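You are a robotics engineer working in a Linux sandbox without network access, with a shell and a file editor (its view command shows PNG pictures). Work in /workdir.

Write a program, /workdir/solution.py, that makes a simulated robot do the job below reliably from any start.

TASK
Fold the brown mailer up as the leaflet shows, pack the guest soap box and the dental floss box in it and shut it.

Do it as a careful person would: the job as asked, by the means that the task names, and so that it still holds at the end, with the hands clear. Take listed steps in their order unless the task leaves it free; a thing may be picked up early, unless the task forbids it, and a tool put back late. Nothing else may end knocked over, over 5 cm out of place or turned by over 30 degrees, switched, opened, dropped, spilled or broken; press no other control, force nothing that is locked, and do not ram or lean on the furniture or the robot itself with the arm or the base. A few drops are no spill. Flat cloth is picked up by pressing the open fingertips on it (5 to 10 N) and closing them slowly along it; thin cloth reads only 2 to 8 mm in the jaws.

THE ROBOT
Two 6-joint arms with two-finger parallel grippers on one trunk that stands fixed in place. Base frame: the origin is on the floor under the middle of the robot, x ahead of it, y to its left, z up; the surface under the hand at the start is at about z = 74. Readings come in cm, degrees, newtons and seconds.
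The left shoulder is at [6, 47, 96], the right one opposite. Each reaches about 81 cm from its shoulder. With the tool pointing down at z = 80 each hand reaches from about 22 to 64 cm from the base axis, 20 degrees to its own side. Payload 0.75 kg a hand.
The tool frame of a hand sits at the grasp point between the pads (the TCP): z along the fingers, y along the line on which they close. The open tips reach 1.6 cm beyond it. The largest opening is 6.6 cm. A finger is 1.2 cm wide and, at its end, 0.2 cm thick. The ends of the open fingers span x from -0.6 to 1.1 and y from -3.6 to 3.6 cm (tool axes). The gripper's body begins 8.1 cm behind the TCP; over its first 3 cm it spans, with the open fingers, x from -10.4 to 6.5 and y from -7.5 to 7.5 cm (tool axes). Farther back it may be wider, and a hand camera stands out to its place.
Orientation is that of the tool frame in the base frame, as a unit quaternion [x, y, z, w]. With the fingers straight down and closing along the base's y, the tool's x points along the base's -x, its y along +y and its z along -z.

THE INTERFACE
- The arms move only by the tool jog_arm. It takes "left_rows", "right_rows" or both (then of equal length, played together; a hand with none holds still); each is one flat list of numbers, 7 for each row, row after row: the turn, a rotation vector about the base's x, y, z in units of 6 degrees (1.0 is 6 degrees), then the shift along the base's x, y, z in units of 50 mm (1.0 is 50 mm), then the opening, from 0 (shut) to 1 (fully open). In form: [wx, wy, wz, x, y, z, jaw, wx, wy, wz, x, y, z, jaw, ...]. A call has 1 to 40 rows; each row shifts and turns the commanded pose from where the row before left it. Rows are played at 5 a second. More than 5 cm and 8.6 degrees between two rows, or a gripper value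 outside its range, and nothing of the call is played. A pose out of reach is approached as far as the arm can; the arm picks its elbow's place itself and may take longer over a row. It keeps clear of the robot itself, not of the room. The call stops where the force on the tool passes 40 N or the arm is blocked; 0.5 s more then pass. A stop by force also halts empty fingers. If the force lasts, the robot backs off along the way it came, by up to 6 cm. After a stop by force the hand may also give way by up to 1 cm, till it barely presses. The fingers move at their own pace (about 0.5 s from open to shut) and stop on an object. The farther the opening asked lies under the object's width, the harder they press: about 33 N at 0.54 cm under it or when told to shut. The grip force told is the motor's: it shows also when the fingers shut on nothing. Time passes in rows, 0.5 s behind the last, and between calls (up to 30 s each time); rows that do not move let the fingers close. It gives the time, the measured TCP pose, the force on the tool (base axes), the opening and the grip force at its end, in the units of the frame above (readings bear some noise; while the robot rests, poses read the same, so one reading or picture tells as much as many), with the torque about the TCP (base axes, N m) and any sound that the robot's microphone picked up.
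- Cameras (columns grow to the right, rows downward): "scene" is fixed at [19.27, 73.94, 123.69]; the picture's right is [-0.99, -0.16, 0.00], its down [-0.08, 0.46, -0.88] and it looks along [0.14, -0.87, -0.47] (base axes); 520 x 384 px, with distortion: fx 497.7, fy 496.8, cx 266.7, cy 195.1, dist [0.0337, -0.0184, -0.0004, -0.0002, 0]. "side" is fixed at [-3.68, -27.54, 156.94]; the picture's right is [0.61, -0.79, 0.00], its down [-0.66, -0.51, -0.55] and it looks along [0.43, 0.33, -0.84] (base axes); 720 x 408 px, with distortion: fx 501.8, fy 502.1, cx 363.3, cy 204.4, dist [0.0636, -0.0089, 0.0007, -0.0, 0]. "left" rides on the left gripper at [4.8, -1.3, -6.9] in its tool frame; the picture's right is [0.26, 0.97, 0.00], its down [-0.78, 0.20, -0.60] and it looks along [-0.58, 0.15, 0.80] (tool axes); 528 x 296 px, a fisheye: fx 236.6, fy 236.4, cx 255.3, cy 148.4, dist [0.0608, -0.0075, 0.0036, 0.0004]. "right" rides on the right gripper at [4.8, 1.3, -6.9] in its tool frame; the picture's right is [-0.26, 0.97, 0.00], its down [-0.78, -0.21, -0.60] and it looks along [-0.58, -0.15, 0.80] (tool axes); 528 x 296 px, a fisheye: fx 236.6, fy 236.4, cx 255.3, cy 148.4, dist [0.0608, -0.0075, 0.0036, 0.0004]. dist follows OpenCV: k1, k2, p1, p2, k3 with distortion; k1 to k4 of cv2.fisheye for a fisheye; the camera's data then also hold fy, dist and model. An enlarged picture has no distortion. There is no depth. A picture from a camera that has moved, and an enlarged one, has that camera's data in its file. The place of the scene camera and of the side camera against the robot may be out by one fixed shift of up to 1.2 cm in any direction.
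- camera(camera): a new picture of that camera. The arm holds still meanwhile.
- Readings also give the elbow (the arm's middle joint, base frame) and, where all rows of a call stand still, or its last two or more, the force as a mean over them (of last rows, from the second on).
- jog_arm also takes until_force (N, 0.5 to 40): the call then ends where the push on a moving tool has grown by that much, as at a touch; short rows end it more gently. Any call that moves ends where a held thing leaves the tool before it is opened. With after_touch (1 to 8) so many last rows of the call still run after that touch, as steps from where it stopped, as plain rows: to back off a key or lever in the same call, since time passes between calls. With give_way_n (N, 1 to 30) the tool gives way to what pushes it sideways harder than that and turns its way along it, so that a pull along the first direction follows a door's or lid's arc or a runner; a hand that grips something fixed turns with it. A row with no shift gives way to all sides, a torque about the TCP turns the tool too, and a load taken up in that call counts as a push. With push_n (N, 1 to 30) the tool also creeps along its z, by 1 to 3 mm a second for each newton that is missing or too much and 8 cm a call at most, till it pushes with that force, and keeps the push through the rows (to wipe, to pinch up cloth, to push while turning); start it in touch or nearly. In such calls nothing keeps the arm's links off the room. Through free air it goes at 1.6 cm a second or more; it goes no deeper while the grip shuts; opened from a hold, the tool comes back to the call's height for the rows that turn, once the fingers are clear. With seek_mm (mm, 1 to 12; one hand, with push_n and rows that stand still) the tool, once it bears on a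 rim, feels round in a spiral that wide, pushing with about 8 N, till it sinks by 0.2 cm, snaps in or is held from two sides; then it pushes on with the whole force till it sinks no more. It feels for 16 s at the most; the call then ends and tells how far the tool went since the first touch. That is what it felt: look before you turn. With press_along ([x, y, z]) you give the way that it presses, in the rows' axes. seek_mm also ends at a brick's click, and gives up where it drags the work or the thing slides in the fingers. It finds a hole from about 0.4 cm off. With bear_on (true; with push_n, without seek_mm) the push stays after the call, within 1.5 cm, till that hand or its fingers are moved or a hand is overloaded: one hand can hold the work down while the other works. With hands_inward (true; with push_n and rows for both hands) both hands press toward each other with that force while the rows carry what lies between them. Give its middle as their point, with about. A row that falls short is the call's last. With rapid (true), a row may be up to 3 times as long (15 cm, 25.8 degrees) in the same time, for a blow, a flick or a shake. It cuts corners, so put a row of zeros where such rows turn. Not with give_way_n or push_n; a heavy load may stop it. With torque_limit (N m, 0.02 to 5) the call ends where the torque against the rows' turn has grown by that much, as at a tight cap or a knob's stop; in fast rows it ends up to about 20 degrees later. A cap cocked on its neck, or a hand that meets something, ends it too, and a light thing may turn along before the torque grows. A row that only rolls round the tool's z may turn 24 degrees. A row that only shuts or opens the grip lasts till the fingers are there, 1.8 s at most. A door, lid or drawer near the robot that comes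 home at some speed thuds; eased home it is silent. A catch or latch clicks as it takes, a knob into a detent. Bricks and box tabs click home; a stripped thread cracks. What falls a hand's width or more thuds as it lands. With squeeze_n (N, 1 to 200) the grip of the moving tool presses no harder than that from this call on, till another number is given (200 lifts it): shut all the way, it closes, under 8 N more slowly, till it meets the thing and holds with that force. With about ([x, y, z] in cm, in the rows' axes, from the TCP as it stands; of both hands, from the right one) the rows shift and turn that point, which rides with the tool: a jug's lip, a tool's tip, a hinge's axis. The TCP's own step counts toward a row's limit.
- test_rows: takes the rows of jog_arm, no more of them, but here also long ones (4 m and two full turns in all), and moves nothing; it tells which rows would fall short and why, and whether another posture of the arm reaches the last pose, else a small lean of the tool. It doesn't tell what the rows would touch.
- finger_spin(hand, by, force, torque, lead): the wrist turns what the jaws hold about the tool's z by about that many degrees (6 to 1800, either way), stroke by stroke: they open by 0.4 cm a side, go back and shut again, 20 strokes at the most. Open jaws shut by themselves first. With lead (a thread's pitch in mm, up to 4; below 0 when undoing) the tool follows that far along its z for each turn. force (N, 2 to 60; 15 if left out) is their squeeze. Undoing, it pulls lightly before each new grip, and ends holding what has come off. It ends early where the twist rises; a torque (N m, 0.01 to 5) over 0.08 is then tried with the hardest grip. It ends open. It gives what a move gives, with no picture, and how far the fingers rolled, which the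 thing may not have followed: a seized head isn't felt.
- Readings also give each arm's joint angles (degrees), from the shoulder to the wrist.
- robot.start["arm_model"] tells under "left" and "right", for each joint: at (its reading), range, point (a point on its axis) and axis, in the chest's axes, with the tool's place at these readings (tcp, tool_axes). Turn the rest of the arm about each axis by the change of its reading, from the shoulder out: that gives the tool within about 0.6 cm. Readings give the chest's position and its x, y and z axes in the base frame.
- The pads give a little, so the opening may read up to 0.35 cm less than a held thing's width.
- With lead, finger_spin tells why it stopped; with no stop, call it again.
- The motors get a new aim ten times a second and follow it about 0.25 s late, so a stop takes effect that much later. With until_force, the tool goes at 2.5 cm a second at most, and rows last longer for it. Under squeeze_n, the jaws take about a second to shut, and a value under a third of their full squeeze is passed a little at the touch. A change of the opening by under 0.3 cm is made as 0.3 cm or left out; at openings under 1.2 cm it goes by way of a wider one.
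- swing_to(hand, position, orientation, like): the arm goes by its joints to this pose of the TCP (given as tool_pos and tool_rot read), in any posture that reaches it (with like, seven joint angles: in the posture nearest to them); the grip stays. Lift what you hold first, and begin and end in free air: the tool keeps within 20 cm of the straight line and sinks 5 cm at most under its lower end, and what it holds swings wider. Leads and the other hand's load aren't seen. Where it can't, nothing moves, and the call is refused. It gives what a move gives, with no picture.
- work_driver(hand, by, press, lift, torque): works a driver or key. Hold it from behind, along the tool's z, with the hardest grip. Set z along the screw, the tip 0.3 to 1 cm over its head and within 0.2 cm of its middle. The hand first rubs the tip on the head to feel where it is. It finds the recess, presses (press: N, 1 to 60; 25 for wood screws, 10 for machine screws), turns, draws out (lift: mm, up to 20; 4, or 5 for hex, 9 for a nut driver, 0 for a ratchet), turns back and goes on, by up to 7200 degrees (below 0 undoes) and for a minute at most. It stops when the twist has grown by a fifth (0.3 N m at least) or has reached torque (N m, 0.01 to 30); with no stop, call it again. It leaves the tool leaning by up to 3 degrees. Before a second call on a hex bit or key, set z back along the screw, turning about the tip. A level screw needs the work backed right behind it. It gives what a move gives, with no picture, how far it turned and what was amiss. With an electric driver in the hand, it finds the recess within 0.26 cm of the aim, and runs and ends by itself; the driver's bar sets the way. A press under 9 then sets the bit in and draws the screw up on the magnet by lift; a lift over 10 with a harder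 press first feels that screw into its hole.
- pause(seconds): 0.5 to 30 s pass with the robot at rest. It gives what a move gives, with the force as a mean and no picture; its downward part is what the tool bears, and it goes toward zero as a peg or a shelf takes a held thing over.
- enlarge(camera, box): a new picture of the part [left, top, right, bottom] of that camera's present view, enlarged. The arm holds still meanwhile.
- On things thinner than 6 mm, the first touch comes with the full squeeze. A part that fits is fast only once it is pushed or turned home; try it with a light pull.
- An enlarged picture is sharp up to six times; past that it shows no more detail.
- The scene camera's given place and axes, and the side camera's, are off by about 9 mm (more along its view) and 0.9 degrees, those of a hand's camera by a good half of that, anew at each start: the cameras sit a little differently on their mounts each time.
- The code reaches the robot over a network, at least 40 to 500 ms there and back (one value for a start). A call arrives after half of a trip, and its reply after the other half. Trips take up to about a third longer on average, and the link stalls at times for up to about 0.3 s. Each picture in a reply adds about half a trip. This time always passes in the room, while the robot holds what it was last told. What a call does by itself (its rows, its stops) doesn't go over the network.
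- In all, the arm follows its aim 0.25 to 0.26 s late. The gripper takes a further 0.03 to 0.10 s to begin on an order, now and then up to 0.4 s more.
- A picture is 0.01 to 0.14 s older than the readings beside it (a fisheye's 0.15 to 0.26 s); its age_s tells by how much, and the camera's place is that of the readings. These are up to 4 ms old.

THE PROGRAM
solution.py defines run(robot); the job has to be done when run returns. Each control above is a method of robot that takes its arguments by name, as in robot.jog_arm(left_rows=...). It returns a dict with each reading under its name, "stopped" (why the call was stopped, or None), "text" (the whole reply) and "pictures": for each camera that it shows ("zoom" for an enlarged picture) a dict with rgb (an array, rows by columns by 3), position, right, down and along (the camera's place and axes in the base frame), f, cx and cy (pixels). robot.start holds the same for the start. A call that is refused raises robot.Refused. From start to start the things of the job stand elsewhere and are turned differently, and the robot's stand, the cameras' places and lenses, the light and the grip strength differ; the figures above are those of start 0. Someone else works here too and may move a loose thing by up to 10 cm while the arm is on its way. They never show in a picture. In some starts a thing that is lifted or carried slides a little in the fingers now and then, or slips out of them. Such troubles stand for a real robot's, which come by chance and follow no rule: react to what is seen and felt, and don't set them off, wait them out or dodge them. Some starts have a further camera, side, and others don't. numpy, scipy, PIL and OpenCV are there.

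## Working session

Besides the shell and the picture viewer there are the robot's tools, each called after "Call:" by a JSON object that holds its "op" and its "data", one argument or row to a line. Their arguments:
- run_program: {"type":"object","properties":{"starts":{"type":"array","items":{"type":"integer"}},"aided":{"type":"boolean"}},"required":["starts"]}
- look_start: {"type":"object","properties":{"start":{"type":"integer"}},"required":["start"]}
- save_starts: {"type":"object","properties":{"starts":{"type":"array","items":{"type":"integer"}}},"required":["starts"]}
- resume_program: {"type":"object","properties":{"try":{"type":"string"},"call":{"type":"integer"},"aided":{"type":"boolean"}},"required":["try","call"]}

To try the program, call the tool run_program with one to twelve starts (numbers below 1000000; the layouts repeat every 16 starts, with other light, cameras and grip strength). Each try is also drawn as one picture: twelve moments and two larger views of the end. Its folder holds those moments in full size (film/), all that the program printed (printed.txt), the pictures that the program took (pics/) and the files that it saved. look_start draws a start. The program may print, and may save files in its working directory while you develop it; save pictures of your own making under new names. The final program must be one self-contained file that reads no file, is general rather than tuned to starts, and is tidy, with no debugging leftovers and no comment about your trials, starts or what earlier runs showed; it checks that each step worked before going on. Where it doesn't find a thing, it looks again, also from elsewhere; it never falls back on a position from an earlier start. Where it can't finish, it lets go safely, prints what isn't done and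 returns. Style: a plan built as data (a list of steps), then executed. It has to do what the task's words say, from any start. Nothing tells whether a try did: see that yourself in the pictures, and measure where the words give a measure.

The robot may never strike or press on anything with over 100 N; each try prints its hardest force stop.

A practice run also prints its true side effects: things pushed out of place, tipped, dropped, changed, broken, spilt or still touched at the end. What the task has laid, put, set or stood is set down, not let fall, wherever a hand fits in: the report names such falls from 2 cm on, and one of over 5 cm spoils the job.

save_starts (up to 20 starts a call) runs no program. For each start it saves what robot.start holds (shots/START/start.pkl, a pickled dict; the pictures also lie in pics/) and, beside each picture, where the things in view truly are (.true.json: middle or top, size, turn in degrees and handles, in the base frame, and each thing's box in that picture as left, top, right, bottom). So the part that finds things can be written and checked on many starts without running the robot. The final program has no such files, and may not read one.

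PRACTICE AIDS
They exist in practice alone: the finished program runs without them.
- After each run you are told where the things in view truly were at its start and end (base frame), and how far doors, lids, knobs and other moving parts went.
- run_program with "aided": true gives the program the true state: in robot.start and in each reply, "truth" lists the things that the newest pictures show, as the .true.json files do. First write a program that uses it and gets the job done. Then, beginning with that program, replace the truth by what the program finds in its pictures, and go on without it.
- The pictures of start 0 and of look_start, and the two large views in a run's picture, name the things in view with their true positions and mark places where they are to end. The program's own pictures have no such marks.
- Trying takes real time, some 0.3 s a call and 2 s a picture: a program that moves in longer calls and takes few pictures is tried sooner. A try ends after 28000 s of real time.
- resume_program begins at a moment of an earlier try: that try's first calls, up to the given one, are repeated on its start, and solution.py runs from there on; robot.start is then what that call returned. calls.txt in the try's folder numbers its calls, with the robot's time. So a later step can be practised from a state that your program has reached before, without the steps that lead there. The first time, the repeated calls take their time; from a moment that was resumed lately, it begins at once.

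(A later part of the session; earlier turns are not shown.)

```bash
cd /workdir && sed -n 1,420p src/d_steps.py
```

```text
# ---------------------------------------------------------------- the steps

def pointing(heading, dip, roll=0, lean=0):
    """Tool axes in the mailer's frame, as for the left hand.

    heading 0 points to the lid and 90 inward, dip 90 is straight down; roll 0 has the hand camera
    underneath; lean then tips the whole hand toward the robot."""
    return rot_y(-lean) @ rot_z(-heading) @ rot_y(90 + dip) @ rot_z(roll)


def slide_in(start, distance):
    """A fingertip is set on the table and moved ahead just above it."""
    ahead = unit(start.axes[:, 2] * (1, 1, 0))
    start = start.but(point=(*start.point[:2], TABLE + 0.15))
    return [start.moved(3 * UP), start.moved(0.9 * UP), start.but(rows=3),
            start.moved(distance * ahead + 0.45 * UP, pace=0.7)]


WALLS = {'back': 1, 'front': -1}
ROLL = ('outer', 'top', 'inner')
INSIDE_PIN = ('pin', (0.3, 2.5), (90, 70, 60, 12))
PACKING = pointing(0, 70, 180)
ELBOW_ROOM = 30.5           # the hands work low over the table this far to either side of the mailer


class Job:
    def __init__(self, robot):
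        self.robot = robot
        self.arms = Arms(robot)
        self.eyes = Eyes(robot, self.arms)
        self.mailer = Mailer(34, 0, 0)
        self.seen = False           # whether nothing has touched the mailer since the last look
        self.room = None
        self.places = {}
        self.goods = {}
        self.packed = {}            # for each packed good, how far to the left it lies
        self.holds = {}
        self.secured = Counter()    # for each side and the lid, how sure it is that it was pressed home

    def attempt(self, step):
        """Does a step, then looks at the mailer."""
        self.guarded(step, *step.act)
        self.seen = False
        for _ in range(2 * self.is_surveyed()):
            self.guarded(step, Job.look, step.moves)

    def guarded(self, step, method, *arguments):
        try:
            method(self, *arguments)
        except (Failed, self.robot.Refused) as trouble:
            print(f'Trouble with "{step.words}": {trouble}')
            self.back_off()

    # -------- helpers

    def aim(self, hand, point, axes, opening, finger=0, force=(0, 0, 0), mailer=None, **more):
        """A pose given in the mailer's frame as for the left hand, mirrored for the right one."""
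        mailer = mailer or self.mailer
        s, frame = SIDE[hand], mailer.axes
        mirror = np.diag([1, s, 1])
        return Aim(mailer.at(*mirror @ point), frame @ mirror @ axes @ mirror, opening, s * finger,
                   frame @ mirror @ force, **more)

    def seen_by(self, hand, panel, u, v, z, mailer=None):
        """Where a point of the flat blank is in the mailer's frame, both mirrored for the right hand."""
        s, mailer = SIDE[hand], mailer or self.mailer
        return mailer.local(mailer.point(panel, u, s * v, z)) * (1, s, 1)

    def obstacles(self):
        frames = self.mailer.frames()
        points = np.vstack([PANEL_POINTS[name] @ axes.T + shift for name, (axes, shift) in frames.items()])
        return np.c_[points, np.full(len(points), 0.3)]

    def travel(self, paths):
        self.arms.travel(paths, self.obstacles())

    def follow(self, hand, path, settle_at=None, **options):
        """Travels to the path's first pose and goes through the others."""
        self.travel({hand: path})
        if settle_at is not None:
            if settle_at:
                self.arms.stroke({hand: path[1:settle_at + 1]})
            self.arms.settle(hand)
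        rest = path[(settle_at or 0) + 1:]
        if rest:
            self.arms.stroke({hand: rest}, **options)

    def together(self, path_of, settle_at):
        paths = {hand: path_of(hand) for hand in SIDE}
        self.travel(paths)
        if settle_at:
            self.arms.stroke({hand: path[1:settle_at + 1] for hand, path in paths.items()})
        self.arms.settle(*SIDE)
        self.arms.stroke({hand: path[settle_at + 1:] for hand, path in paths.items()})

    def peer(self, hand, place, axes, distance):
        """The pose from which a hand's camera sees a place over its fingertips."""
        camera = place - axes @ (CLEAR_SIGHT * (1, SIDE[hand], 1)) * distance
        return Aim(camera + axes @ (TIP - (4.8, -1.3 * SIDE[hand], -6.9)), axes, FULL_OPEN)

    def sight(self, hand, axes, target, distance, mailer=None):
        """The same for a place and axes given in the mailer's frame."""
        aim = self.aim(hand, target, axes, 0, mailer=mailer)
        return self.peer(hand, aim.point, aim.axes, distance)

    def views_from(self, axes, target, distance, mailer=None):
        self.travel({hand: [self.sight(hand, axes, target, distance, mailer)] for hand in SIDE if hand not in self.holds})
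        self.arms.wait(0.5)
        return [self.eyes.view(hand) for hand in SIDE]

    def lookout(self):
        return (pointing(80, 48), (2, 2, 7), 29) if self.is_tray() else (pointing(85, 68), (0, 7, 2), 27)

    def stand_by(self, *hands):
        self.travel({hand: [self.sight(hand, *self.lookout())] for hand in hands})

    def look(self, unsure=()):
        """Finds the mailer and its folds anew, if need be from higher up."""
        if self.seen:
            return
        hidden = [crease for crease in CREASES if not carried_by('lid', crease)
                  and (self.is_tray() or crease.split()[0] in self.holds)]
        if self.is_tray():
            self.mailer = self.mailer.but({crease: 89 for crease in hidden})
        for lookout in (self.lookout(), (pointing(90, 84), (0, 0, 0), 40), (pointing(70, 77), (0, 0, 0), 36)):
            x, y, heading = self.mailer.state[:3]
            views = self.views_from(*lookout, Mailer(np.clip(x, 30, 46), np.clip(y, -8, 8), np.clip(heading, -10, 10)))
            mailer, share = self.eyes.track(views, self.mailer, unsure, set(hidden) - set(WALLS))
            if share > 0.42:
                moved = np.linalg.norm(mailer.at(0, 0, 0) - self.mailer.at(0, 0, 0))
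                self.mailer, self.seen = mailer, True
                if self.holds and moved > 2.5:
                    raise Failed('the mailer has slipped from under the hand')
                return
            if self.holds:
                raise Failed('the mailer is not where it is held')
        raise Failed('the mailer is not to be seen')

    def over(self, hand, place):
        """Tool axes that suit a place on the table: straight down when near, leaning when far."""
        x, y, _ = place - shoulder(hand)
        return pointing(-np.degrees(np.arctan2(y, x)), np.interp(np.hypot(x, y), (35, 60), (90, 62)))

    def survey(self):
        """Finds the flat mailer, tunes arms and cameras on it, and chooses where on the table to work."""
        views = [self.eyes.view(hand) for hand in SIDE]
        views += self.views_from(pointing(50, 90), (4, 27, 0), 38) + self.views_from(pointing(90, 89), (2, 5, 0), 38)
        mailer, match = search_blank(views[2:] + [View(self.robot.camera(camera='scene')['pictures']['scene'])])
        if match < 0.3:
            self.mailer = Mailer(self.mailer.state[0] + 5, 0, 0)
            raise Failed('the flat mailer is not to be seen')
        x, y, _ = mailer.at(4, 0, 0)
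        self.mailer, middle = mailer, Mailer(np.clip(x, 34, 42), np.clip(y, -7, 7), 0)
        for axes, target, distance in [(pointing(90, 72, 65), (-3, 6, 0), 21), (pointing(90, 80), (0, 8, 0), 19),
                                       (pointing(100, 55, -20), (2, 0, 5), 22), (pointing(100, 50, -90), (9, 5, 0), 22),
                                       (pointing(90, 75, -70), (5, 7, 0), 22), (pointing(30, 75, -50), (4, 12, 0), 22)]:
            views += self.views_from(axes, target, distance, middle)
        self.mailer, share = self.eyes.calibrate(views, mailer)
        if share < SURE_SHARE:
            self.mailer = Mailer(34, 0, 0)
            raise Failed('the pictures of the mailer do not agree')
        found = {name: search_good(views[:6], name) for name in GOODS}
        self.goods = {name: Good(name, place, None) for name, place in found.items() if place is not None}
        self.room = room_on_table(views[:6], self.mailer, self.goods.values())
        self.places = {'blank': self.best_place(33, 26.5), 'box': self.best_place(41, 12)}

    def room_at(self, points):
        return sample(self.room, points[..., 1::-1] - GRID[0, 0, 1::-1])

    def best_place(self, liked, length):
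        """Where the mailer has room on the table and both hands reach it well."""
        needed = [(u, s * v, 0) for s in (1, -1) for u, v in
                  [(-9, 16), (-4, 20), (-1, 23), (9, 16), (0.7 * length, 12.6), (length, 6), (length, 0)]]
        places = corners(np.arange(30, 45), np.arange(-6, 7), (0,))
        room = self.room_at(places[:, None] + needed)
        return places[np.argmin(np.abs(places - (liked, 0, 0)) @ (1, 1.2, 0) + 4 * np.maximum(2 - room, 0).max(1))]

    # -------- holding the mailer

    def hold(self, hand, how, *where):
        """Has one hand hold the mailer, and the other look at it."""
        if self.holds != {hand: (how, where)}:
            self.let_go()
            self.stand_by(OTHER[hand])
            self.holds, self.seen = {hand: (how, where)}, False
            self.follow(hand, getattr(self, how)(hand, *where), 1)
            excess = self.arms[hand].force[2] - 25
            if excess > 0:
                self.arms.stroke({hand: [self.arms[hand].aim.but(force=self.arms[hand].aim.force + excess * UP, rows=1)]})
        self.look()

    def let_go(self):
        holds, self.holds = self.holds, {}
        for hand, (how, _) in holds.items():
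            free = self.arms[hand].aim.but(force=(0, 0, 0), rows=3)
            free = free.but(opening=3) if how == 'clamp' else free.moved(0.8 * UP)
            self.seen = False
            self.arms.stroke({hand: [free, free.backed(6, pace=3, rows=1).moved(2 * UP)]})

    def back_off(self):
        """Sets down what is carried, and frees both hands from whatever they were doing."""
        self.holds, self.seen = {}, False
        for hand in SIDE:
            arm = self.arms[hand]
            if arm.squeeze == GENTLE_SQUEEZE and arm.width > 1:
                with suppress(Failed, self.robot.Refused):
                    self.arms.stroke({hand: [arm.pose().but(point=(*arm.pose().point[:2], TABLE + 1), opening=0)]},
                                     until_force=12)
            arm.squeeze = FULL_SQUEEZE
            free = arm.pose().moved(0.4 * UP, opening=min(arm.width + 2, FULL_OPEN), rows=4)
            if free.point[2] < TABLE + 24:
                with suppress(Failed, self.robot.Refused):
                    self.arms.stroke({hand: [free, free.backed(6, rows=1).moved(2 * UP)]})

    def pin(self, hand, place, posture, opening=0, force=19):
        """Presses the card down with both fingertips; place is that of the one nearer the lid."""
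        axes = pointing(*posture)
        on = self.aim(hand, (*place, CARD + 0.5 * abs(axes[2, 0])), axes, opening, 1).by_finger(0)
        return [on.backed(4).moved(3 * UP), on.moved(0.8 * UP), on.but(force=-force * UP, rows=4)]

    def clamp(self, hand, mailer=None):
        """Grips the front wall, stands it upright and presses it down."""
        shape = (mailer or self.mailer).copy()

        def at(angle, opening, **more):
            shape['front'] = angle
            point = self.seen_by(hand, 'front', -HALF_DEPTH - 3.8, 2.6, CARD / 2, shape)
            return self.aim(hand, point, pointing(90, 54, 180, 90 - angle), opening, mailer=shape, **more)

        now, upright = self.mailer['front'], 90 if any(map(self.is_rolled, SIDE)) else 86.5
        return [at(now, 3).backed(6), at(now, 3), at(now, 0, rows=3), at(upright, 0, force=-10 * UP, rows=3)]

    def work_place(self):
        return self.places['blank' if self.mailer['back'] < 60 else 'box']

    def line_up(self):
        """Slides the mailer to where it is worked on, with its lid away from the robot."""
        self.let_go()
        self.look()
        standing = max(self.mailer[hand + ' outer'] for hand in SIDE) > 20
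        if standing:
            self.hold(self.nearer_hand(self.mailer.at(0, 0, 0)), 'clamp')
        stages = [self.mailer.copy() for _ in range(6)]
        for stage, part in zip(stages, np.linspace(0, 1, 6)):
            stage.state[:3] += part * (self.work_place() - stage.state[:3])
        if standing:
            self.arms.stroke({hand: [self.clamp(hand, stage)[-1].but(force=(0, 0, 0)) for stage in stages]
                              for hand in self.holds})
            self.mailer = stages[-1]
            self.let_go()
            return
        turned = self.mailer.state[2]
        spread = rot_z(-turned / 2)[:, 1] * np.interp(abs(turned), (10, 25), (11.5, 8))

        def slide(hand):
            path = [Aim(stage.at(*vec(2, 0, CARD + 0.2) + SIDE[hand] * spread), pointing(95 * SIDE[hand], 62), 0,
                        force=-5 * UP, pace=1, rows=2) for stage in stages]
            path[1:] = [b.but(force=b.force + 3 * unit(b.point - a.point + 1e-9)) for a, b in zip(path, path[1:])]
            return [path[0].moved(lift * UP, force=(0, 0, 0)) for lift in (3, 0.8)] + path + [path[-1].but(force=-5 * UP)] \
                + [path[-1].moved(lift * UP, force=(0, 0, 0), pace=3) for lift in (0.8, 4)]

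        self.together(slide, 1)
        self.mailer = stages[-1]

    # -------- the goods

    def nearer_hand(self, place):
        return 'left' if place[1] > 0 else 'right'

    def find(self, name):
        """Looks for a good where it was last seen, then in the mailer, then all over the table."""
        last = [self.goods.pop(name).place] if name in self.goods else []
        places = last + [self.mailer.at(0, 0, 0)] + list(corners((36, 54), (22, -22, 42, -42), (TABLE,)))
        for place in places:
            hand = self.nearer_hand(place)
            if self.is_tray() and self.is_within(place):
                self.travel({hand: [self.aim(hand, (-0.5, 0, 12), PACKING, FULL_OPEN)]})
                guesses = [self.mailer.at(0.4, v, CARD) for v in (2.7, -2.7)]
            else:
                self.travel({hand: [self.peer(hand, place, self.over(hand, place), 36 if self.is_by_the_lid(place) else 24)]})
                guesses = [None]
            self.arms.wait(0.5)
            for guess in guesses:
                good = self.eyes.spot(hand, name, guess)
                if good:
                    self.goods[name] = good
                    return good
            self.stand_by(hand)
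        raise Failed(f'the {name} is not to be seen')

    def slide_good(self, good, goal):
        """Draws a good along with the fingertips on its top."""
        hand = self.nearer_hand(good.place)
        leaning = self.is_by_the_lid(good.place) and good.place[0] > 35
        start, end = (Aim(place + (good.size[2] + 0.1) * UP, self.mailer.axes @ PACKING if leaning else self.over(hand, place),
                          1.5, force=-4 * UP, rows=3) for place in (good.place, goal))
        self.follow(hand, [start.backed(0).moved(lift * UP) for lift in (7, 0.8)]
                    + [start, end.but(force=end.force + 2 * unit(goal - good.place)), end]
                    + [end.backed(0).moved(lift * UP, pace=3, rows=2) for lift in (0.8, 7)], 1)
        good.place = goal

    def set_aside(self, name):
        """Slides a good to the nearest place that is out of the hands' way and easy to pick it from."""
        self.let_go()
        good = self.find(name)
        if not self.is_aside(name):
            hand, y = self.nearer_hand(good.place), GRID[..., 1]
            aside = np.min([SIDE[hand] * (y - place[1]) for place in self.places.values()], 0)
            lacking = np.max([ELBOW_ROOM + 3 - aside, 5.5 - self.room, 35 - GRID[..., 0], 0 * y,
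                              np.linalg.norm((GRID - shoulder(hand))[..., :2], axis=2) - 52], 0)
            cost = np.linalg.norm(GRID - good.place, axis=2) + 8 * lacking
            self.slide_good(good, GRID[np.unravel_index(cost.argmin(), cost.shape)])
            self.find(name)

    def grip_on(self, hand, good):
        """The better of the two grips across a good with the lean that the hand needs in the mailer."""
        arm, options = self.arms[hand], []
        for heading in (good.heading, good.heading + 180):
            grip = Aim(good.place + 0.75 * UP, rot_z(heading) @ PACKING, FULL_OPEN)
            q = arm.posture([grip])
            body = arm.balls(q, FULL_OPEN)[:6]
            gap = min(clearance(body, self.obstacles()), self.room_at(body).min() * 0.3 + 1)
            options.append((1000 * arm.strain([grip, grip.moved(7 * UP)], q) + 30 * max(1 - gap, 0)
                            + 2 * max(58 - q[2], 0) + 0.1 * abs(q[5]), heading, grip))
        return min(options)[2]

    def pack(self, name):
        self.let_go()
        self.look()
        good = self.find(name)
        hand = self.nearer_hand(good.place)
        goal = self.mailer.at(0.5, 2.8 * (-np.sign(sum(self.packed.values())) or SIDE[hand]), CARD)
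        if not self.is_within(good.place):
            if not self.is_aside(name):
                self.set_aside(name)
            self.carry(hand, self.pick(hand, name), goal)
        elif not self.lies_well(good):
            self.slide_good(good, goal)
        if self.lies_well(self.find(name)):
            self.packed[name] = self.mailer.local(self.goods[name].place)[1]

    def lies_well(self, good):
        """Whether a good lies in the mailer, clear of where the wings and the tuck flap come down."""
        return bool(np.all(np.abs(self.mailer.local(good.corners())[:, :2] - (0.7, 0)) < (4.7, 6.9)))

    def pick(self, hand, name):
        """Comes down on a good, looking again on the way, and grips it gently."""
        arm, good = self.arms[hand], self.goods[name]
        grip = self.grip_on(hand, good)
        self.travel({hand: [grip.moved(7 * UP), grip]})
        for height in (3, 0):
            self.arms.wait(0.5)
            again = self.eyes.spot(hand, name, good.place)
            if not again or np.linalg.norm(again.place - good.place) > 1.5 or abs(wrap(again.heading - good.heading, 180)) > 15:
                raise Failed(f'the {name} is not where it was')
            grip = grip.moved(again.place - good.place, axes=rot_z(wrap(again.heading - good.heading, 180)) @ grip.axes)
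            good = self.goods[name] = again
            self.arms.stroke({hand: [grip.moved(height * UP)]})
            self.arms.settle(hand)
        arm.squeeze = GENTLE_SQUEEZE
        self.arms.stroke({hand: [grip.but(opening=0), grip.but(opening=0, rows=5)]})
        self.check_grip(hand, good)
        return good

    def check_grip(self, hand, good):
        if abs(self.arms[hand].width - good.size[1] + 0.1) > 0.55:
            raise Failed(f'the {good.name} is not between the fingers')

    def carry(self, hand, good, goal):
        """Carries a good low over the table, lifts it over the side wall and sets it down inside."""
        arm, grip = self.arms[hand], self.arms[hand].aim
        held = grip.moved(1.2 * UP, rows=2)
        square, beside, above = (self.aim(hand, point, PACKING, 0, pace=2.5)
                                 for point in ((-2, 29, 2), (-1, 16.5, 2), (-1, 15.5, 8)))
        twist = to_rotvec(square.axes @ grip.axes.T)[2]
        ways = [[held.toward(square, part).but(axes=rot_z(part * degrees) @ held.axes) for part in np.linspace(0, 1, 7)]
                for degrees in (twist, twist - 360 * np.sign(twist))]
        self.arms.stroke({hand: min(ways, key=lambda way: arm.strain(way, arm.wanted)) + [beside]})
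        good.place = vec(*beside.point[:2], TABLE)
        self.check_grip(hand, good)
        self.arms.wait(0.5)
        tips = arm.pose().point
        seen = self.eyes.spot(hand, good.name, tips - 0.75 * UP)
        slid = np.clip((seen.place - tips) @ self.mailer.axes[:, 0], -0.6, 2.5) if seen else 0
        down = Aim(goal + 0.7 * UP - slid * self.mailer.axes[:, 0], above.axes, 0, pace=1.8)
        self.seen = False
        self.arms.stroke({hand: [above, down.moved(7 * UP, pace=2.5), down.moved(2.2 * UP)]})
        good.place = goal
        self.arms.settle(hand)
        self.arms.stroke({hand: [down.but(rows=3), down.but(force=-2 * UP, rows=2)]})
        arm.squeeze = FULL_SQUEEZE
        free = down.but(opening=good.size[1] + 0.9)
        self.arms.stroke({hand: [free, free.but(rows=3), free.moved(2 * UP), self.aim(hand, (-0.5, 1, 12), PACKING, free.opening)]})

    # -------- folding

    def flick(self, hand, edge, heading, length, angle=50, push=14):
        """Lifts a flap off the table by a fingertip pushed on its edge, and lets it spring back part way."""
        held = self.arms[OTHER[hand]].aim
        touch = self.aim(hand, (*edge, 0.15), pointing(heading, 68, -90), 5.5, 1)
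        ahead = unit(touch.axes[:, 2] * (1, 1, 0))

        def braced(path):
            self.arms.stroke({hand: path, OTHER[hand]: [held.but(force=held.force - 0.5 * aim.force * (1, 1, 0), rows=1)
                                                        for aim in path]})

        before = touch.moved(-0.6 * ahead)
        self.follow(hand, [before.moved(3 * UP), before.moved(0.8 * UP)], 1)
        braced([before.but(force=-6 * UP, rows=3), touch.but(force=5 * ahead - 5 * UP, rows=3),
                touch.but(force=push * ahead - 4.5 * UP, rows=5)])
        touch = touch.moved((self.arms[hand].pose(touch.finger).point - touch.point) * (1, 1, 0))
        path = []
        for a in np.linspace(0, angle, 8)[1:]:
            along = ahead * cos(a) - UP * sin(a)
            path.append(touch.moved(length * (ahead - along), force=push * along, pace=0.5))
        braced(path + [path[-1].but(rows=8), path[3], path[3].moved(-1.5 * ahead, force=(0, 0, 0), rows=3)])

    def flick_ear(self, hand, wall):
```

```bash
cd /workdir && sed -n 421,810p src/d_steps.py
```

```text
        s = WALLS[wall]
        self.hold(OTHER[hand], 'pin', (7.5 * s + 2.75, 4), (90, 60), 5.5)
        self.flick(hand, (7.5 * s, 13.2), 90, 4.7)
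        self.mailer[f'{hand} {wall} ear'] = 14

    def raise_wall(self, wall):
        self.let_go()
        self.look()
        s, start, shape = WALLS[wall], max(self.mailer[wall], 0), self.mailer.copy()
        flat = start < 22
        dip, most, rest = (3, 59, 31) if flat else (27, 164, 88)
        place = self.mailer.state[:3]
        goal = place * (1, 1, 0) if flat else self.places['box']

        def at(hand, angle, opening=0, finger=0, down=0, carried=0, **more):
            ear = f'{hand} {wall} ear'
            shape.state[:3] = place + carried * (goal - place)
            shape[wall], shape[ear] = angle, 43 if flat else np.interp(angle, (35, 90, 164), (28, -8, -38))
            point = self.seen_by(hand, ear, s * (HALF_DEPTH + 3.1), EAR_HINGE + 1.8, CARD / 2, shape)
            axes = pointing(90 - s * shape[ear], dip, 0, s * (angle - 90))
            return self.aim(hand, point, axes, opening, finger, -down * UP, shape, **more)

        def fold(hand):
            path = slide_in(at(hand, 0, 3.6, s).backed(5.9), 2.4) if start < 12 else \
                [at(hand, start, 5).backed(distance) for distance in (8, 5, 2.5, 0)]
            path += [at(hand, start, rows=6), at(hand, start, rows=2)]
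            for part in np.linspace(0, 1, 11)[1:]:
                angle = start + part * (most - start)
                path.append(at(hand, angle, down=angle / 40, carried=ramp(part, 0.2, 0.8)))
            return path

        def release(hand):
            free = at(hand, rest, 4, carried=1, rows=3)
            return [at(hand, angle, down=2, carried=1) for angle in np.linspace(most, rest, 5)[1:]] \
                + [free.but(opening=0, rows=4), free, free.backed(6, pace=2.5)]

        self.together(fold, 1)
        self.arms.wait(9)
        self.arms.stroke({hand: release(hand) for hand in SIDE})
        self.mailer = shape

    def fold_ear(self, hand, wall):
        """Pushes an ear far in with one finger, while the other backs the wall from outside."""
        self.hold(OTHER[hand], *INSIDE_PIN)
        s, ear = WALLS[wall], f'{hand} {wall} ear'
        start = min(self.mailer[ear], 60)

        def at(angle, behind=0.15, **more):
            along = np.interp(angle, (0, 60, 140), (3.6, 3.4, 3.9))
            shape = self.mailer.but({wall: 90, ear: angle})
            point = self.seen_by(hand, ear, s * (HALF_DEPTH + 2.7), EAR_HINGE + along, CARD / 2 - behind, shape)
            span = HALF_DEPTH + CARD / 2 - s * point[0] + np.interp(angle, (100, 122), (1.2, 0.1))
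            return self.aim(hand, point, pointing(90 - 3 * s, 25), span * ramp(angle, 30, 75), -s, **{'pace': 0.7, **more})

        path = [at(start, 2).backed(4), at(start, 2, pace=1.5)]
        self.follow(hand, path + [at(angle) for angle in np.linspace(start + 10, 148, 10)], 1)
        self.arms.wait(7)
        self.arms.stroke({hand: [at(122), at(100), at(85), at(75).backed(4, pace=2)]})
        self.mailer[ear] = 84

    def flick_side(self, hand):
        self.hold(OTHER[hand], *INSIDE_PIN)
        self.flick(hand, (0.1, 21), 90, 5.7)
        self.mailer = self.mailer.but({hand + ' outer': 5, hand + ' top': 1, hand + ' inner': 1})

    def raise_side(self, hand):
        """Slides the lower fingertip under a side's lifted edge and stands the side up for a while."""
        self.hold(OTHER[hand], 'clamp')

        def at(v, z, **more):
            return self.aim(hand, (-2.2, v, z), pointing(90, 34, -90), FULL_OPEN, 1, **more)

        arc = [at(HALF_WIDTH + radius * cos(angle) + CARD, radius * sin(angle), pace=1.2)
               for angle, radius in [(8, 10.2), (18, 9.7), (35, 9.5), (52, 9.5), (70, 9.5), (90, 9.5)]]
        self.follow(hand, slide_in(at(22.2, 0), 2) + arc, 1)
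        self.arms.wait(2)
        self.arms.stroke({hand: arc[:1:-1] + [arc[2].backed(4)]})
        self.mailer[hand + ' outer'] = 38

    def over_side(self, hand, v, z, dip=90, lean=26, opening=0, finger=-1, **more):
        """A pose astride a side wall, leaning away from the lid; finger -1 is the inner one."""
        axes = pointing(90, dip, -90) @ rot_y(-lean)
        return self.aim(hand, (-0.8, v, z), axes, opening, finger, **{'pace': 0.8, **more})

    def roll_side(self, hand):
        """Rolls a raised side over the ears and pinches it, so that its tab comes into the slot."""
        self.hold(OTHER[hand], 'clamp')
        names, at = [f'{hand} {name}' for name in ROLL], partial(self.over_side, hand)
        outer, curl = self.mailer[names[0]], self.mailer[names[1]] + self.mailer[names[2]]

        def outside(panel, v, outer, curl=0):
            top = min(0.6 * curl, 88)
            shape = self.mailer.but(dict(zip(names, (outer, top, curl - top))))
            return self.seen_by(hand, f'{hand} {panel}', 0, v, -0.1, shape)[1:]

        def on(outer, curl, radius, dip=90, lean=26):
            v, z = outside('inner', INNER_HINGE + radius, outer, curl)
            return at(v, z, dip, lean, (np.interp(curl, (20, 90, 130), (12, 10.6, 9.3)) - v) / sin(dip) * (outer > 80))

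        def behind(outer):
            return at(*outside('outer', HALF_WIDTH + 4.3, outer), max(outer - 26, 28), np.interp(outer, (70, 90), (5, 12)),
                      FULL_OPEN, 1)

        if outer > 75:
            path = [at(4.5, z, opening=5.5) for z in (9, 7, 2)]
        elif curl > 60:
            path = [behind(outer - 15).backed(7)] + [behind(angle) for angle in np.linspace(outer - 15, 90, 4)] \
                + [at(9, 4.4, dip, lean, opening, 1, force=(0, -push, 0), rows=4)
                   for dip, lean, opening, push in [(66, 16, 6, 3.5), (73, 22, 4.8, 3), (77, 26, 4.1, 1.5)]]
        else:
            path = [on(15, 0, 4, 48, 5).backed(3), on(22, 0, 4, 48, 5), on(40, 5, 4, 48, 5), on(58, 7, 4, 52, 5),
                    on(72, 9, 3.5, 60, 5), on(86, 20, 3, 66, 10), on(90, 45, 2.8, 68, 16), on(90, 68, 2.8, 72, 22),
                    on(90, 90, 2.8, 74), on(90, 110, 2.8, 76)]
        if outer <= 75:
            path += [on(90, 130, 3.4, 80), on(90, 142, 4.4, 88), at(5.8, 1.8, 95, opening=3.8)]
        pinch = at(8.5, 2, finger=0, rows=6)
        if outer <= 84:
            self.secured[hand], self.arms.heard = False, ''
        self.follow(hand, path + [at(6.2, 1.6, 99, opening=3.6, rows=3), pinch, pinch.but(rows=2)], 1)
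        self.mailer = self.mailer.but(dict.fromkeys(names, 90))
        self.latch_side(hand)

    def latch_side(self, hand):
        """Slides the pinching fingers down a rolled side, then presses on its top, till the tab clicks."""
        at, arm = partial(self.over_side, hand, finger=0, rows=3), self.arms[hand]
        high, low, free = at(8.5, 3.8, rows=5), at(8.7, 2, force=-5 * UP, rows=4), at(8.2, 2.2, opening=2)
        for squeeze, path in [(FULL_SQUEEZE, [free, at(8.35, 3.6, 98, opening=2), high, high.but(rows=2)]),
                              (9, [high.but(rows=1), low, low]), (5, [low]),
                              (FULL_SQUEEZE, [free, free.but(rows=2), free.backed(5.8)])]:
            arm.squeeze = squeeze
            self.arms.stroke({hand: path})
        if 'click' not in self.arms.heard:
            over = at(8.25, 7.3, opening=0.35)
            self.arms.stroke({hand: [over]})
            self.arms.settle(hand)
            press = over.moved(-1.2 * UP, force=-15 * UP, rows=2)
            self.arms.stroke({hand: [press, press.but(rows=4), over]})
        self.secured[hand] = 'click' in self.arms.heard
        self.arms.stroke({hand: [at(12, 11, 80, pace=3, rows=1)]})

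    def fold_tuck(self, hand):
        """Grips the tuck flap and turns it forward."""
        self.hold(OTHER[hand], 'steady')
        shape, start = self.mailer.copy(), self.mailer['tuck']

        def at(angle, opening=0, **more):
            shape['tuck'] = angle
            point = self.seen_by(hand, 'tuck', TUCK_HINGE + 3.4, 5.3, CARD / 2, shape)
            axes = pointing(90, 18, 0, shape['back'] + shape['lid'] + angle - 90)
            return self.aim(hand, point, axes, opening, **more)

        self.follow(hand, [at(start, 4).backed(6), at(start, 4), at(start, rows=5)]
                    + [at(angle) for angle in np.linspace(start, 118, 9)], 0)
        self.arms.wait(1)
        self.arms.stroke({hand: [at(100), at(84), at(68), at(68, 3, rows=3), at(68, 3).backed(7, pace=2.5)]})
        self.mailer['tuck'] = 62

    def bend_wing(self, hand):
        """Grips a wing of the lid and turns it forward."""
        self.hold(OTHER[hand], 'steady')
        wing = hand + ' wing'
        start, lean = self.mailer[wing], self.mailer['back'] + self.mailer['lid'] - 90

        def at(angle, opening=0, **more):
            point = self.seen_by(hand, wing, LID_HINGE + 5.6, WING_HINGE + 2.4, CARD / 2, self.mailer.but({wing: angle}))
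            return self.aim(hand, point, pointing(90 - angle, 15, 0, lean), opening, **more)

        self.follow(hand, [at(start, 4.5).backed(7), at(start, 4.5), at(start, rows=6)]
                    + [at(angle) for angle in np.linspace(start, 86, 7)], 0)
        self.arms.wait(3)
        self.arms.stroke({hand: [at(66), at(48), at(48, 4, rows=3), at(48, 4).backed(6, pace=2.5)]})
        self.mailer[wing] = 45

    def press_wing(self, hand):
        """Pushes a wing on toward the lid, and pinches its edge against the lid so that it stays square."""
        self.hold(OTHER[hand], 'steady')
        wing = hand + ' wing'
        start, axes = self.mailer[wing], pointing(90, 15, 0, self.mailer['back'] + self.mailer['lid'] - 90)

        def at(angle, behind=0.15, **more):
            out = np.interp(angle, (110, 135), (3.7, 4.9))
            point = self.seen_by(hand, wing, LID_HINGE + 5.6, WING_HINGE + out, CARD / 2 - behind,
                                 self.mailer.but({wing: angle}))
            opening = out * sin(angle) + CARD + np.interp(angle, (125, 150), (1, 0))
            return self.aim(hand, point, axes, opening, -1, **{'pace': 0.8, **more}).backed(-1.3 * ramp(angle, 130, 150))

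        self.follow(hand, [at(start, 1).backed(6), at(start, 1, pace=1.5)]
                    + [at(angle) for angle in np.linspace(start, 165, 12)], 1)
        self.arms.wait(7)
        pinch = at(165).by_finger(SIDE[hand])
        free = pinch.moved(0.5 * SIDE[hand] * pinch.axes[:, 1], opening=FULL_OPEN, rows=8)
        self.arms.stroke({hand: [free, free.but(rows=2), free.backed(11, pace=2)]})
        self.mailer[wing] = 95

    def steady(self, hand):
        """Presses on the top of a side wall; the lower fingertip, set against the wall, places the upper one."""
        on = self.aim(hand, (-0.8, 8.05, 6.1), pointing(90, 27, -90), 1.5, -1, -18 * UP, rows=4)
        above = on.moved(0.65 * UP, force=(0, 0, 0), pace=0.6)
        beside = above.moved(2 * SIDE[hand] * self.mailer.axes[:, 1])
        return [beside.backed(3), beside, above, on]

    def on_lid(self, hand, angle, behind=0.15, **more):
        """The shut fingertips on the outside of the lid, near the tuck flap."""
        point = self.seen_by(hand, 'lid', TUCK_HINGE - 1.8, 3, CARD / 2 - behind, self.mailer.but({'lid': angle}))
        return self.aim(hand, point, pointing(90, 38, 180, np.interp(angle, (0, 70), (-23, 0))), 0, **{'pace': 1, **more})

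    def lower_lid(self, hand):
        self.hold(OTHER[hand], 'steady')
        lid = self.mailer['lid']
        self.follow(hand, [self.on_lid(hand, lid, 2.3).backed(5), self.on_lid(hand, lid, 2.3)]
                    + [self.on_lid(hand, angle) for angle in np.linspace(lid, 70, 8)], 1)
        self.arms.wait(3)
        path = [self.on_lid(hand, angle) for angle in (55, 40, 30)]
        self.arms.stroke({hand: path + [path[-1].backed(5, pace=2)]})
        self.mailer['lid'] = 38

    def tuck_in(self, hand):
        """Pinches the tuck flap under the lid, near the steadying hand, and leads it behind the front wall."""
        self.hold(OTHER[hand], 'steady')

        def at(lid, tuck, push=0.0, gap=0.0, **more):
            back = np.interp(push, (0, 3), (self.mailer['back'], 85))
            shape = self.mailer.but({'back': back, 'lid': lid, 'tuck': tuck})
            return self.aim(hand, self.seen_by(hand, 'tuck', TUCK_HINGE + 3.2, -3.5, -0.1, shape),
                            pointing(90, 40, 180, back + lid + tuck / 2 - 180), 6.4 * cos(tuck / 2) + 0.4 + gap, 1,
                            -push * vec(cos(back + lid), 0, sin(back + lid)), **{'pace': 0.7, **more})

        def atop(lid, press, **more):
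            point = self.seen_by(hand, 'lid', TUCK_HINGE - 3.2, -3.5, -0.1, self.mailer.but({'back': 87, 'lid': lid}))
            return self.aim(hand, point, pointing(90, 40, 180, 8), 5.8, -1, -press * UP, **{'pace': 0.7, **more})

        lid, tuck = self.mailer['lid'], self.mailer['tuck']
        tipped = min(lid + 10, 62)
        reach = at(lid, tuck, pace=1.5).moved(self.mailer.frames()['lid'][0] @ (0.9, 0, -1.1))
        bend = [at(tipped + part * (45 - tipped), tuck + part * (115 - tuck), 5 * part, ramp(part, 0, 0.3), rows=2)
                for part in np.linspace(0, 1, 5)]
        self.follow(hand, [reach.backed(5), reach, at(tipped, tuck).moved(0.7 * UP)] + bend + [at(45, 115, 5, rows=6)]
                    + [at(angle, 115, 3) for angle in np.linspace(45, 72, 6)], 1)
        self.arms.stroke({hand: [atop(70, 1, rows=5), atop(83, 4)]})
        self.arms.stroke({hand: [atop(70, 0), atop(65, 0).backed(9, pace=2)]})
        self.mailer['lid'], self.mailer['tuck'] = 83, 93

    def shut_lid(self, hand):
        self.hold(OTHER[hand], 'steady')
        above, press = self.on_lid(hand, self.mailer['lid'], 1.5), self.on_lid(hand, 93, force=-13 * UP, rows=5)
        self.follow(hand, [above.backed(5), above, self.on_lid(hand, 90, force=-3 * UP, pace=0.6), press, press,
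                           self.on_lid(hand, 80, rows=3), self.on_lid(hand, 80).backed(5, pace=2)], 1)
        self.mailer['lid'] = self.mailer['tuck'] = 90
        self.secured['lid'] = 1
        self.let_go()

    # -------- what counts as done

    def is_surveyed(self):
        return bool(self.places)

    def is_within(self, place):
        return bool(np.all(np.abs(self.mailer.local(place)[:2]) < (HALF_DEPTH, HALF_WIDTH)))

    def is_by_the_lid(self, place):
        return self.mailer['back'] > 20 and np.linalg.norm(self.mailer.local(place)) < 27

    def is_aside(self, name):
        """Whether a good lies out of the hands' way and within easy reach."""
        if name not in self.goods:
            return False
        place = self.goods[name].place
        return all(abs(place[1] - y) > ELBOW_ROOM for _, y, _ in self.places.values()) and place[0] > 26 \
            and np.linalg.norm((place - shoulder(self.nearer_hand(place)))[:2]) < 56.5

    def is_cleared(self, name):
        return self.is_tray() or self.is_aside(name)

    def is_lined_up(self):
        if not self.places:
            return False
        off = self.mailer.state[:3] - self.work_place()
        begun = self.mailer.state[3:].max() > 7
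        return self.is_tucked() or max(np.hypot(*off[:2]), abs(off[2]) / 2.5) < (3.5 if begun else 1.8)

    def is_flicked(self, hand, wall):
        return self.mailer[f'{hand} {wall} ear'] > 7 or self.mailer[wall] > 12

    def is_lifted(self, wall):
        return self.mailer[wall] >= 22

    def is_upright(self, wall):
        return self.mailer[wall] > 80 or any(self.mailer[f'{hand} {wall} ear'] > 45 for hand in SIDE)

    def is_turned_in(self, hand, wall):
        return self.mailer[f'{hand} {wall} ear'] > 70 or self.mailer[hand + ' outer'] > 30

    def is_curled(self, hand):
        return self.seen_by(hand, hand + ' inner', 0, 20.85, 0)[2] > 0.8 or self.mailer[hand + ' outer'] > 30

    def is_rolled(self, hand):
        return self.secured[hand] >= 1 and self.mailer[hand + ' outer'] > 75

    def is_tray(self):
        return all(map(self.is_rolled, SIDE))

    def is_packed(self, name):
        return name in self.packed

    def is_folded(self, degrees, crease):
        return self.mailer[crease] > degrees or self.is_tucked()

    def is_square(self, wing):
        return self.is_folded(76 if self.mailer['lid'] > 28 else 87, wing)

    def is_tucked(self):
        return self.mailer['lid'] > 65

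    def is_shut(self):
        return self.secured['lid'] and self.mailer['lid'] > 84


def panel_points(outline, gap=1.5):
    """Points spread over a panel."""
    low, high = outline.min(0), outline.max(0)
    grid = corners(*[np.linspace(a, b, int((b - a) / gap) + 2) for a, b in zip(low, high)], (CARD / 2,))
    inside = [cv2.pointPolygonTest(outline.astype(np.float32), tuple(p[:2]), True) > -0.2 for p in grid]
    return np.vstack([grid[inside], np.c_[outline, np.full(len(outline), CARD / 2)]])


PANEL_POINTS = {name: panel_points(panel['outline']) for name, panel in PANELS.items()}


# ---------------------------------------------------------------- the plan

# act and done are a method of Job with its arguments; moves names the parts to look at afterwards.
# A step that is not needed is left as it is once its tries are used up.
Step = namedtuple('Step', 'words act done moves tries needed', defaults=((), 4, True))


def make_plan():
    plan = [Step('find the mailer', (Job.survey,), (Job.is_surveyed,))]
    plan += [Step(f'slide the {name} aside', (Job.set_aside, name), (Job.is_cleared, name), tries=3, needed=False)
             for name in GOODS]
    plan += [Step('line the mailer up', (Job.line_up,), (Job.is_lined_up,), tries=10, needed=False)]
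    for wall in WALLS:
        plan += [Step(f'lift the {hand} {wall} ear', (Job.flick_ear, hand, wall), (Job.is_flicked, hand, wall),
                      [f'{hand} {wall} ear'], 6) for hand in SIDE]
        moves = [wall] + [f'{hand} {wall} ear' for hand in SIDE]
        plan += [Step(f'lift the {wall} wall', (Job.raise_wall, wall), (Job.is_lifted, wall), moves),
                 Step(f'stand the {wall} wall up', (Job.raise_wall, wall), (Job.is_folded, 72, wall), moves),
                 Step(f'square the {wall} wall', (Job.raise_wall, wall), (Job.is_upright, wall), moves, 1, False)]
    for hand in ('right', 'left'):
        plan += [Step(f'turn the {hand} {wall} ear in', (Job.fold_ear, hand, wall), (Job.is_turned_in, hand, wall),
                      [f'{hand} {wall} ear']) for wall in ('front', 'back')]
        plan += [Step(f'lift the {hand} side', (Job.flick_side, hand), (Job.is_curled, hand), [hand + ' outer'], 6)]
    for hand in SIDE:
        plan += [Step(f'raise the {hand} side', (Job.raise_side, hand), (Job.is_folded, 24, hand + ' outer'), [hand], 5),
                 Step(f'roll the {hand} side in', (Job.roll_side, hand), (Job.is_rolled, hand), [hand], 6)]
    plan += [Step(f'pack the {name}', (Job.pack, name), (Job.is_packed, name), tries=7) for name in GOODS]
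    plan += [Step('bend the tuck flap', (Job.fold_tuck, 'right'), (Job.is_folded, 40, 'tuck'), ['tuck'])]
    for hand in ('right', 'left'):
        wing = hand + ' wing'
        plan += [Step(f'bend the {wing}', (Job.bend_wing, hand), (Job.is_folded, 30, wing), [wing]),
                 Step(f'square the {wing}', (Job.press_wing, hand), (Job.is_square, wing), [wing])]
    return plan + [Step('lower the lid', (Job.lower_lid, 'left'), (Job.is_folded, 28, 'lid'), ['lid']),
                   Step('tuck the flap in', (Job.tuck_in, 'left'), (Job.is_tucked,), ['lid', 'tuck'], 6),
                   Step('press the lid shut', (Job.shut_lid, 'left'), (Job.is_shut,), ['lid', 'tuck'])]


def work(job, plan):
    """Always does the first step that is not done, and looks at what came of it."""
    tried = Counter()
    while True:
        left = [step for step in plan
                if not step.done[0](job, *step.done[1:]) and (step.needed or tried[step.words] < step.tries)]
        if not left or tried[left[0].words] == left[0].tries:
            return left
        step = left[0]
        tried[step.words] += 1
        job.attempt(step)


def run(robot):
    job = Job(robot)
    for hand in SIDE:
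        job.arms.anchor(hand)
    left = work(job, make_plan())
    with suppress(Failed, robot.Refused):
        job.let_go()
        job.stand_by(*SIDE)
    print('Not done: ' + ', '.join(step.words for step in left if step.needed) if left else 'The mailer is packed and shut.')
```

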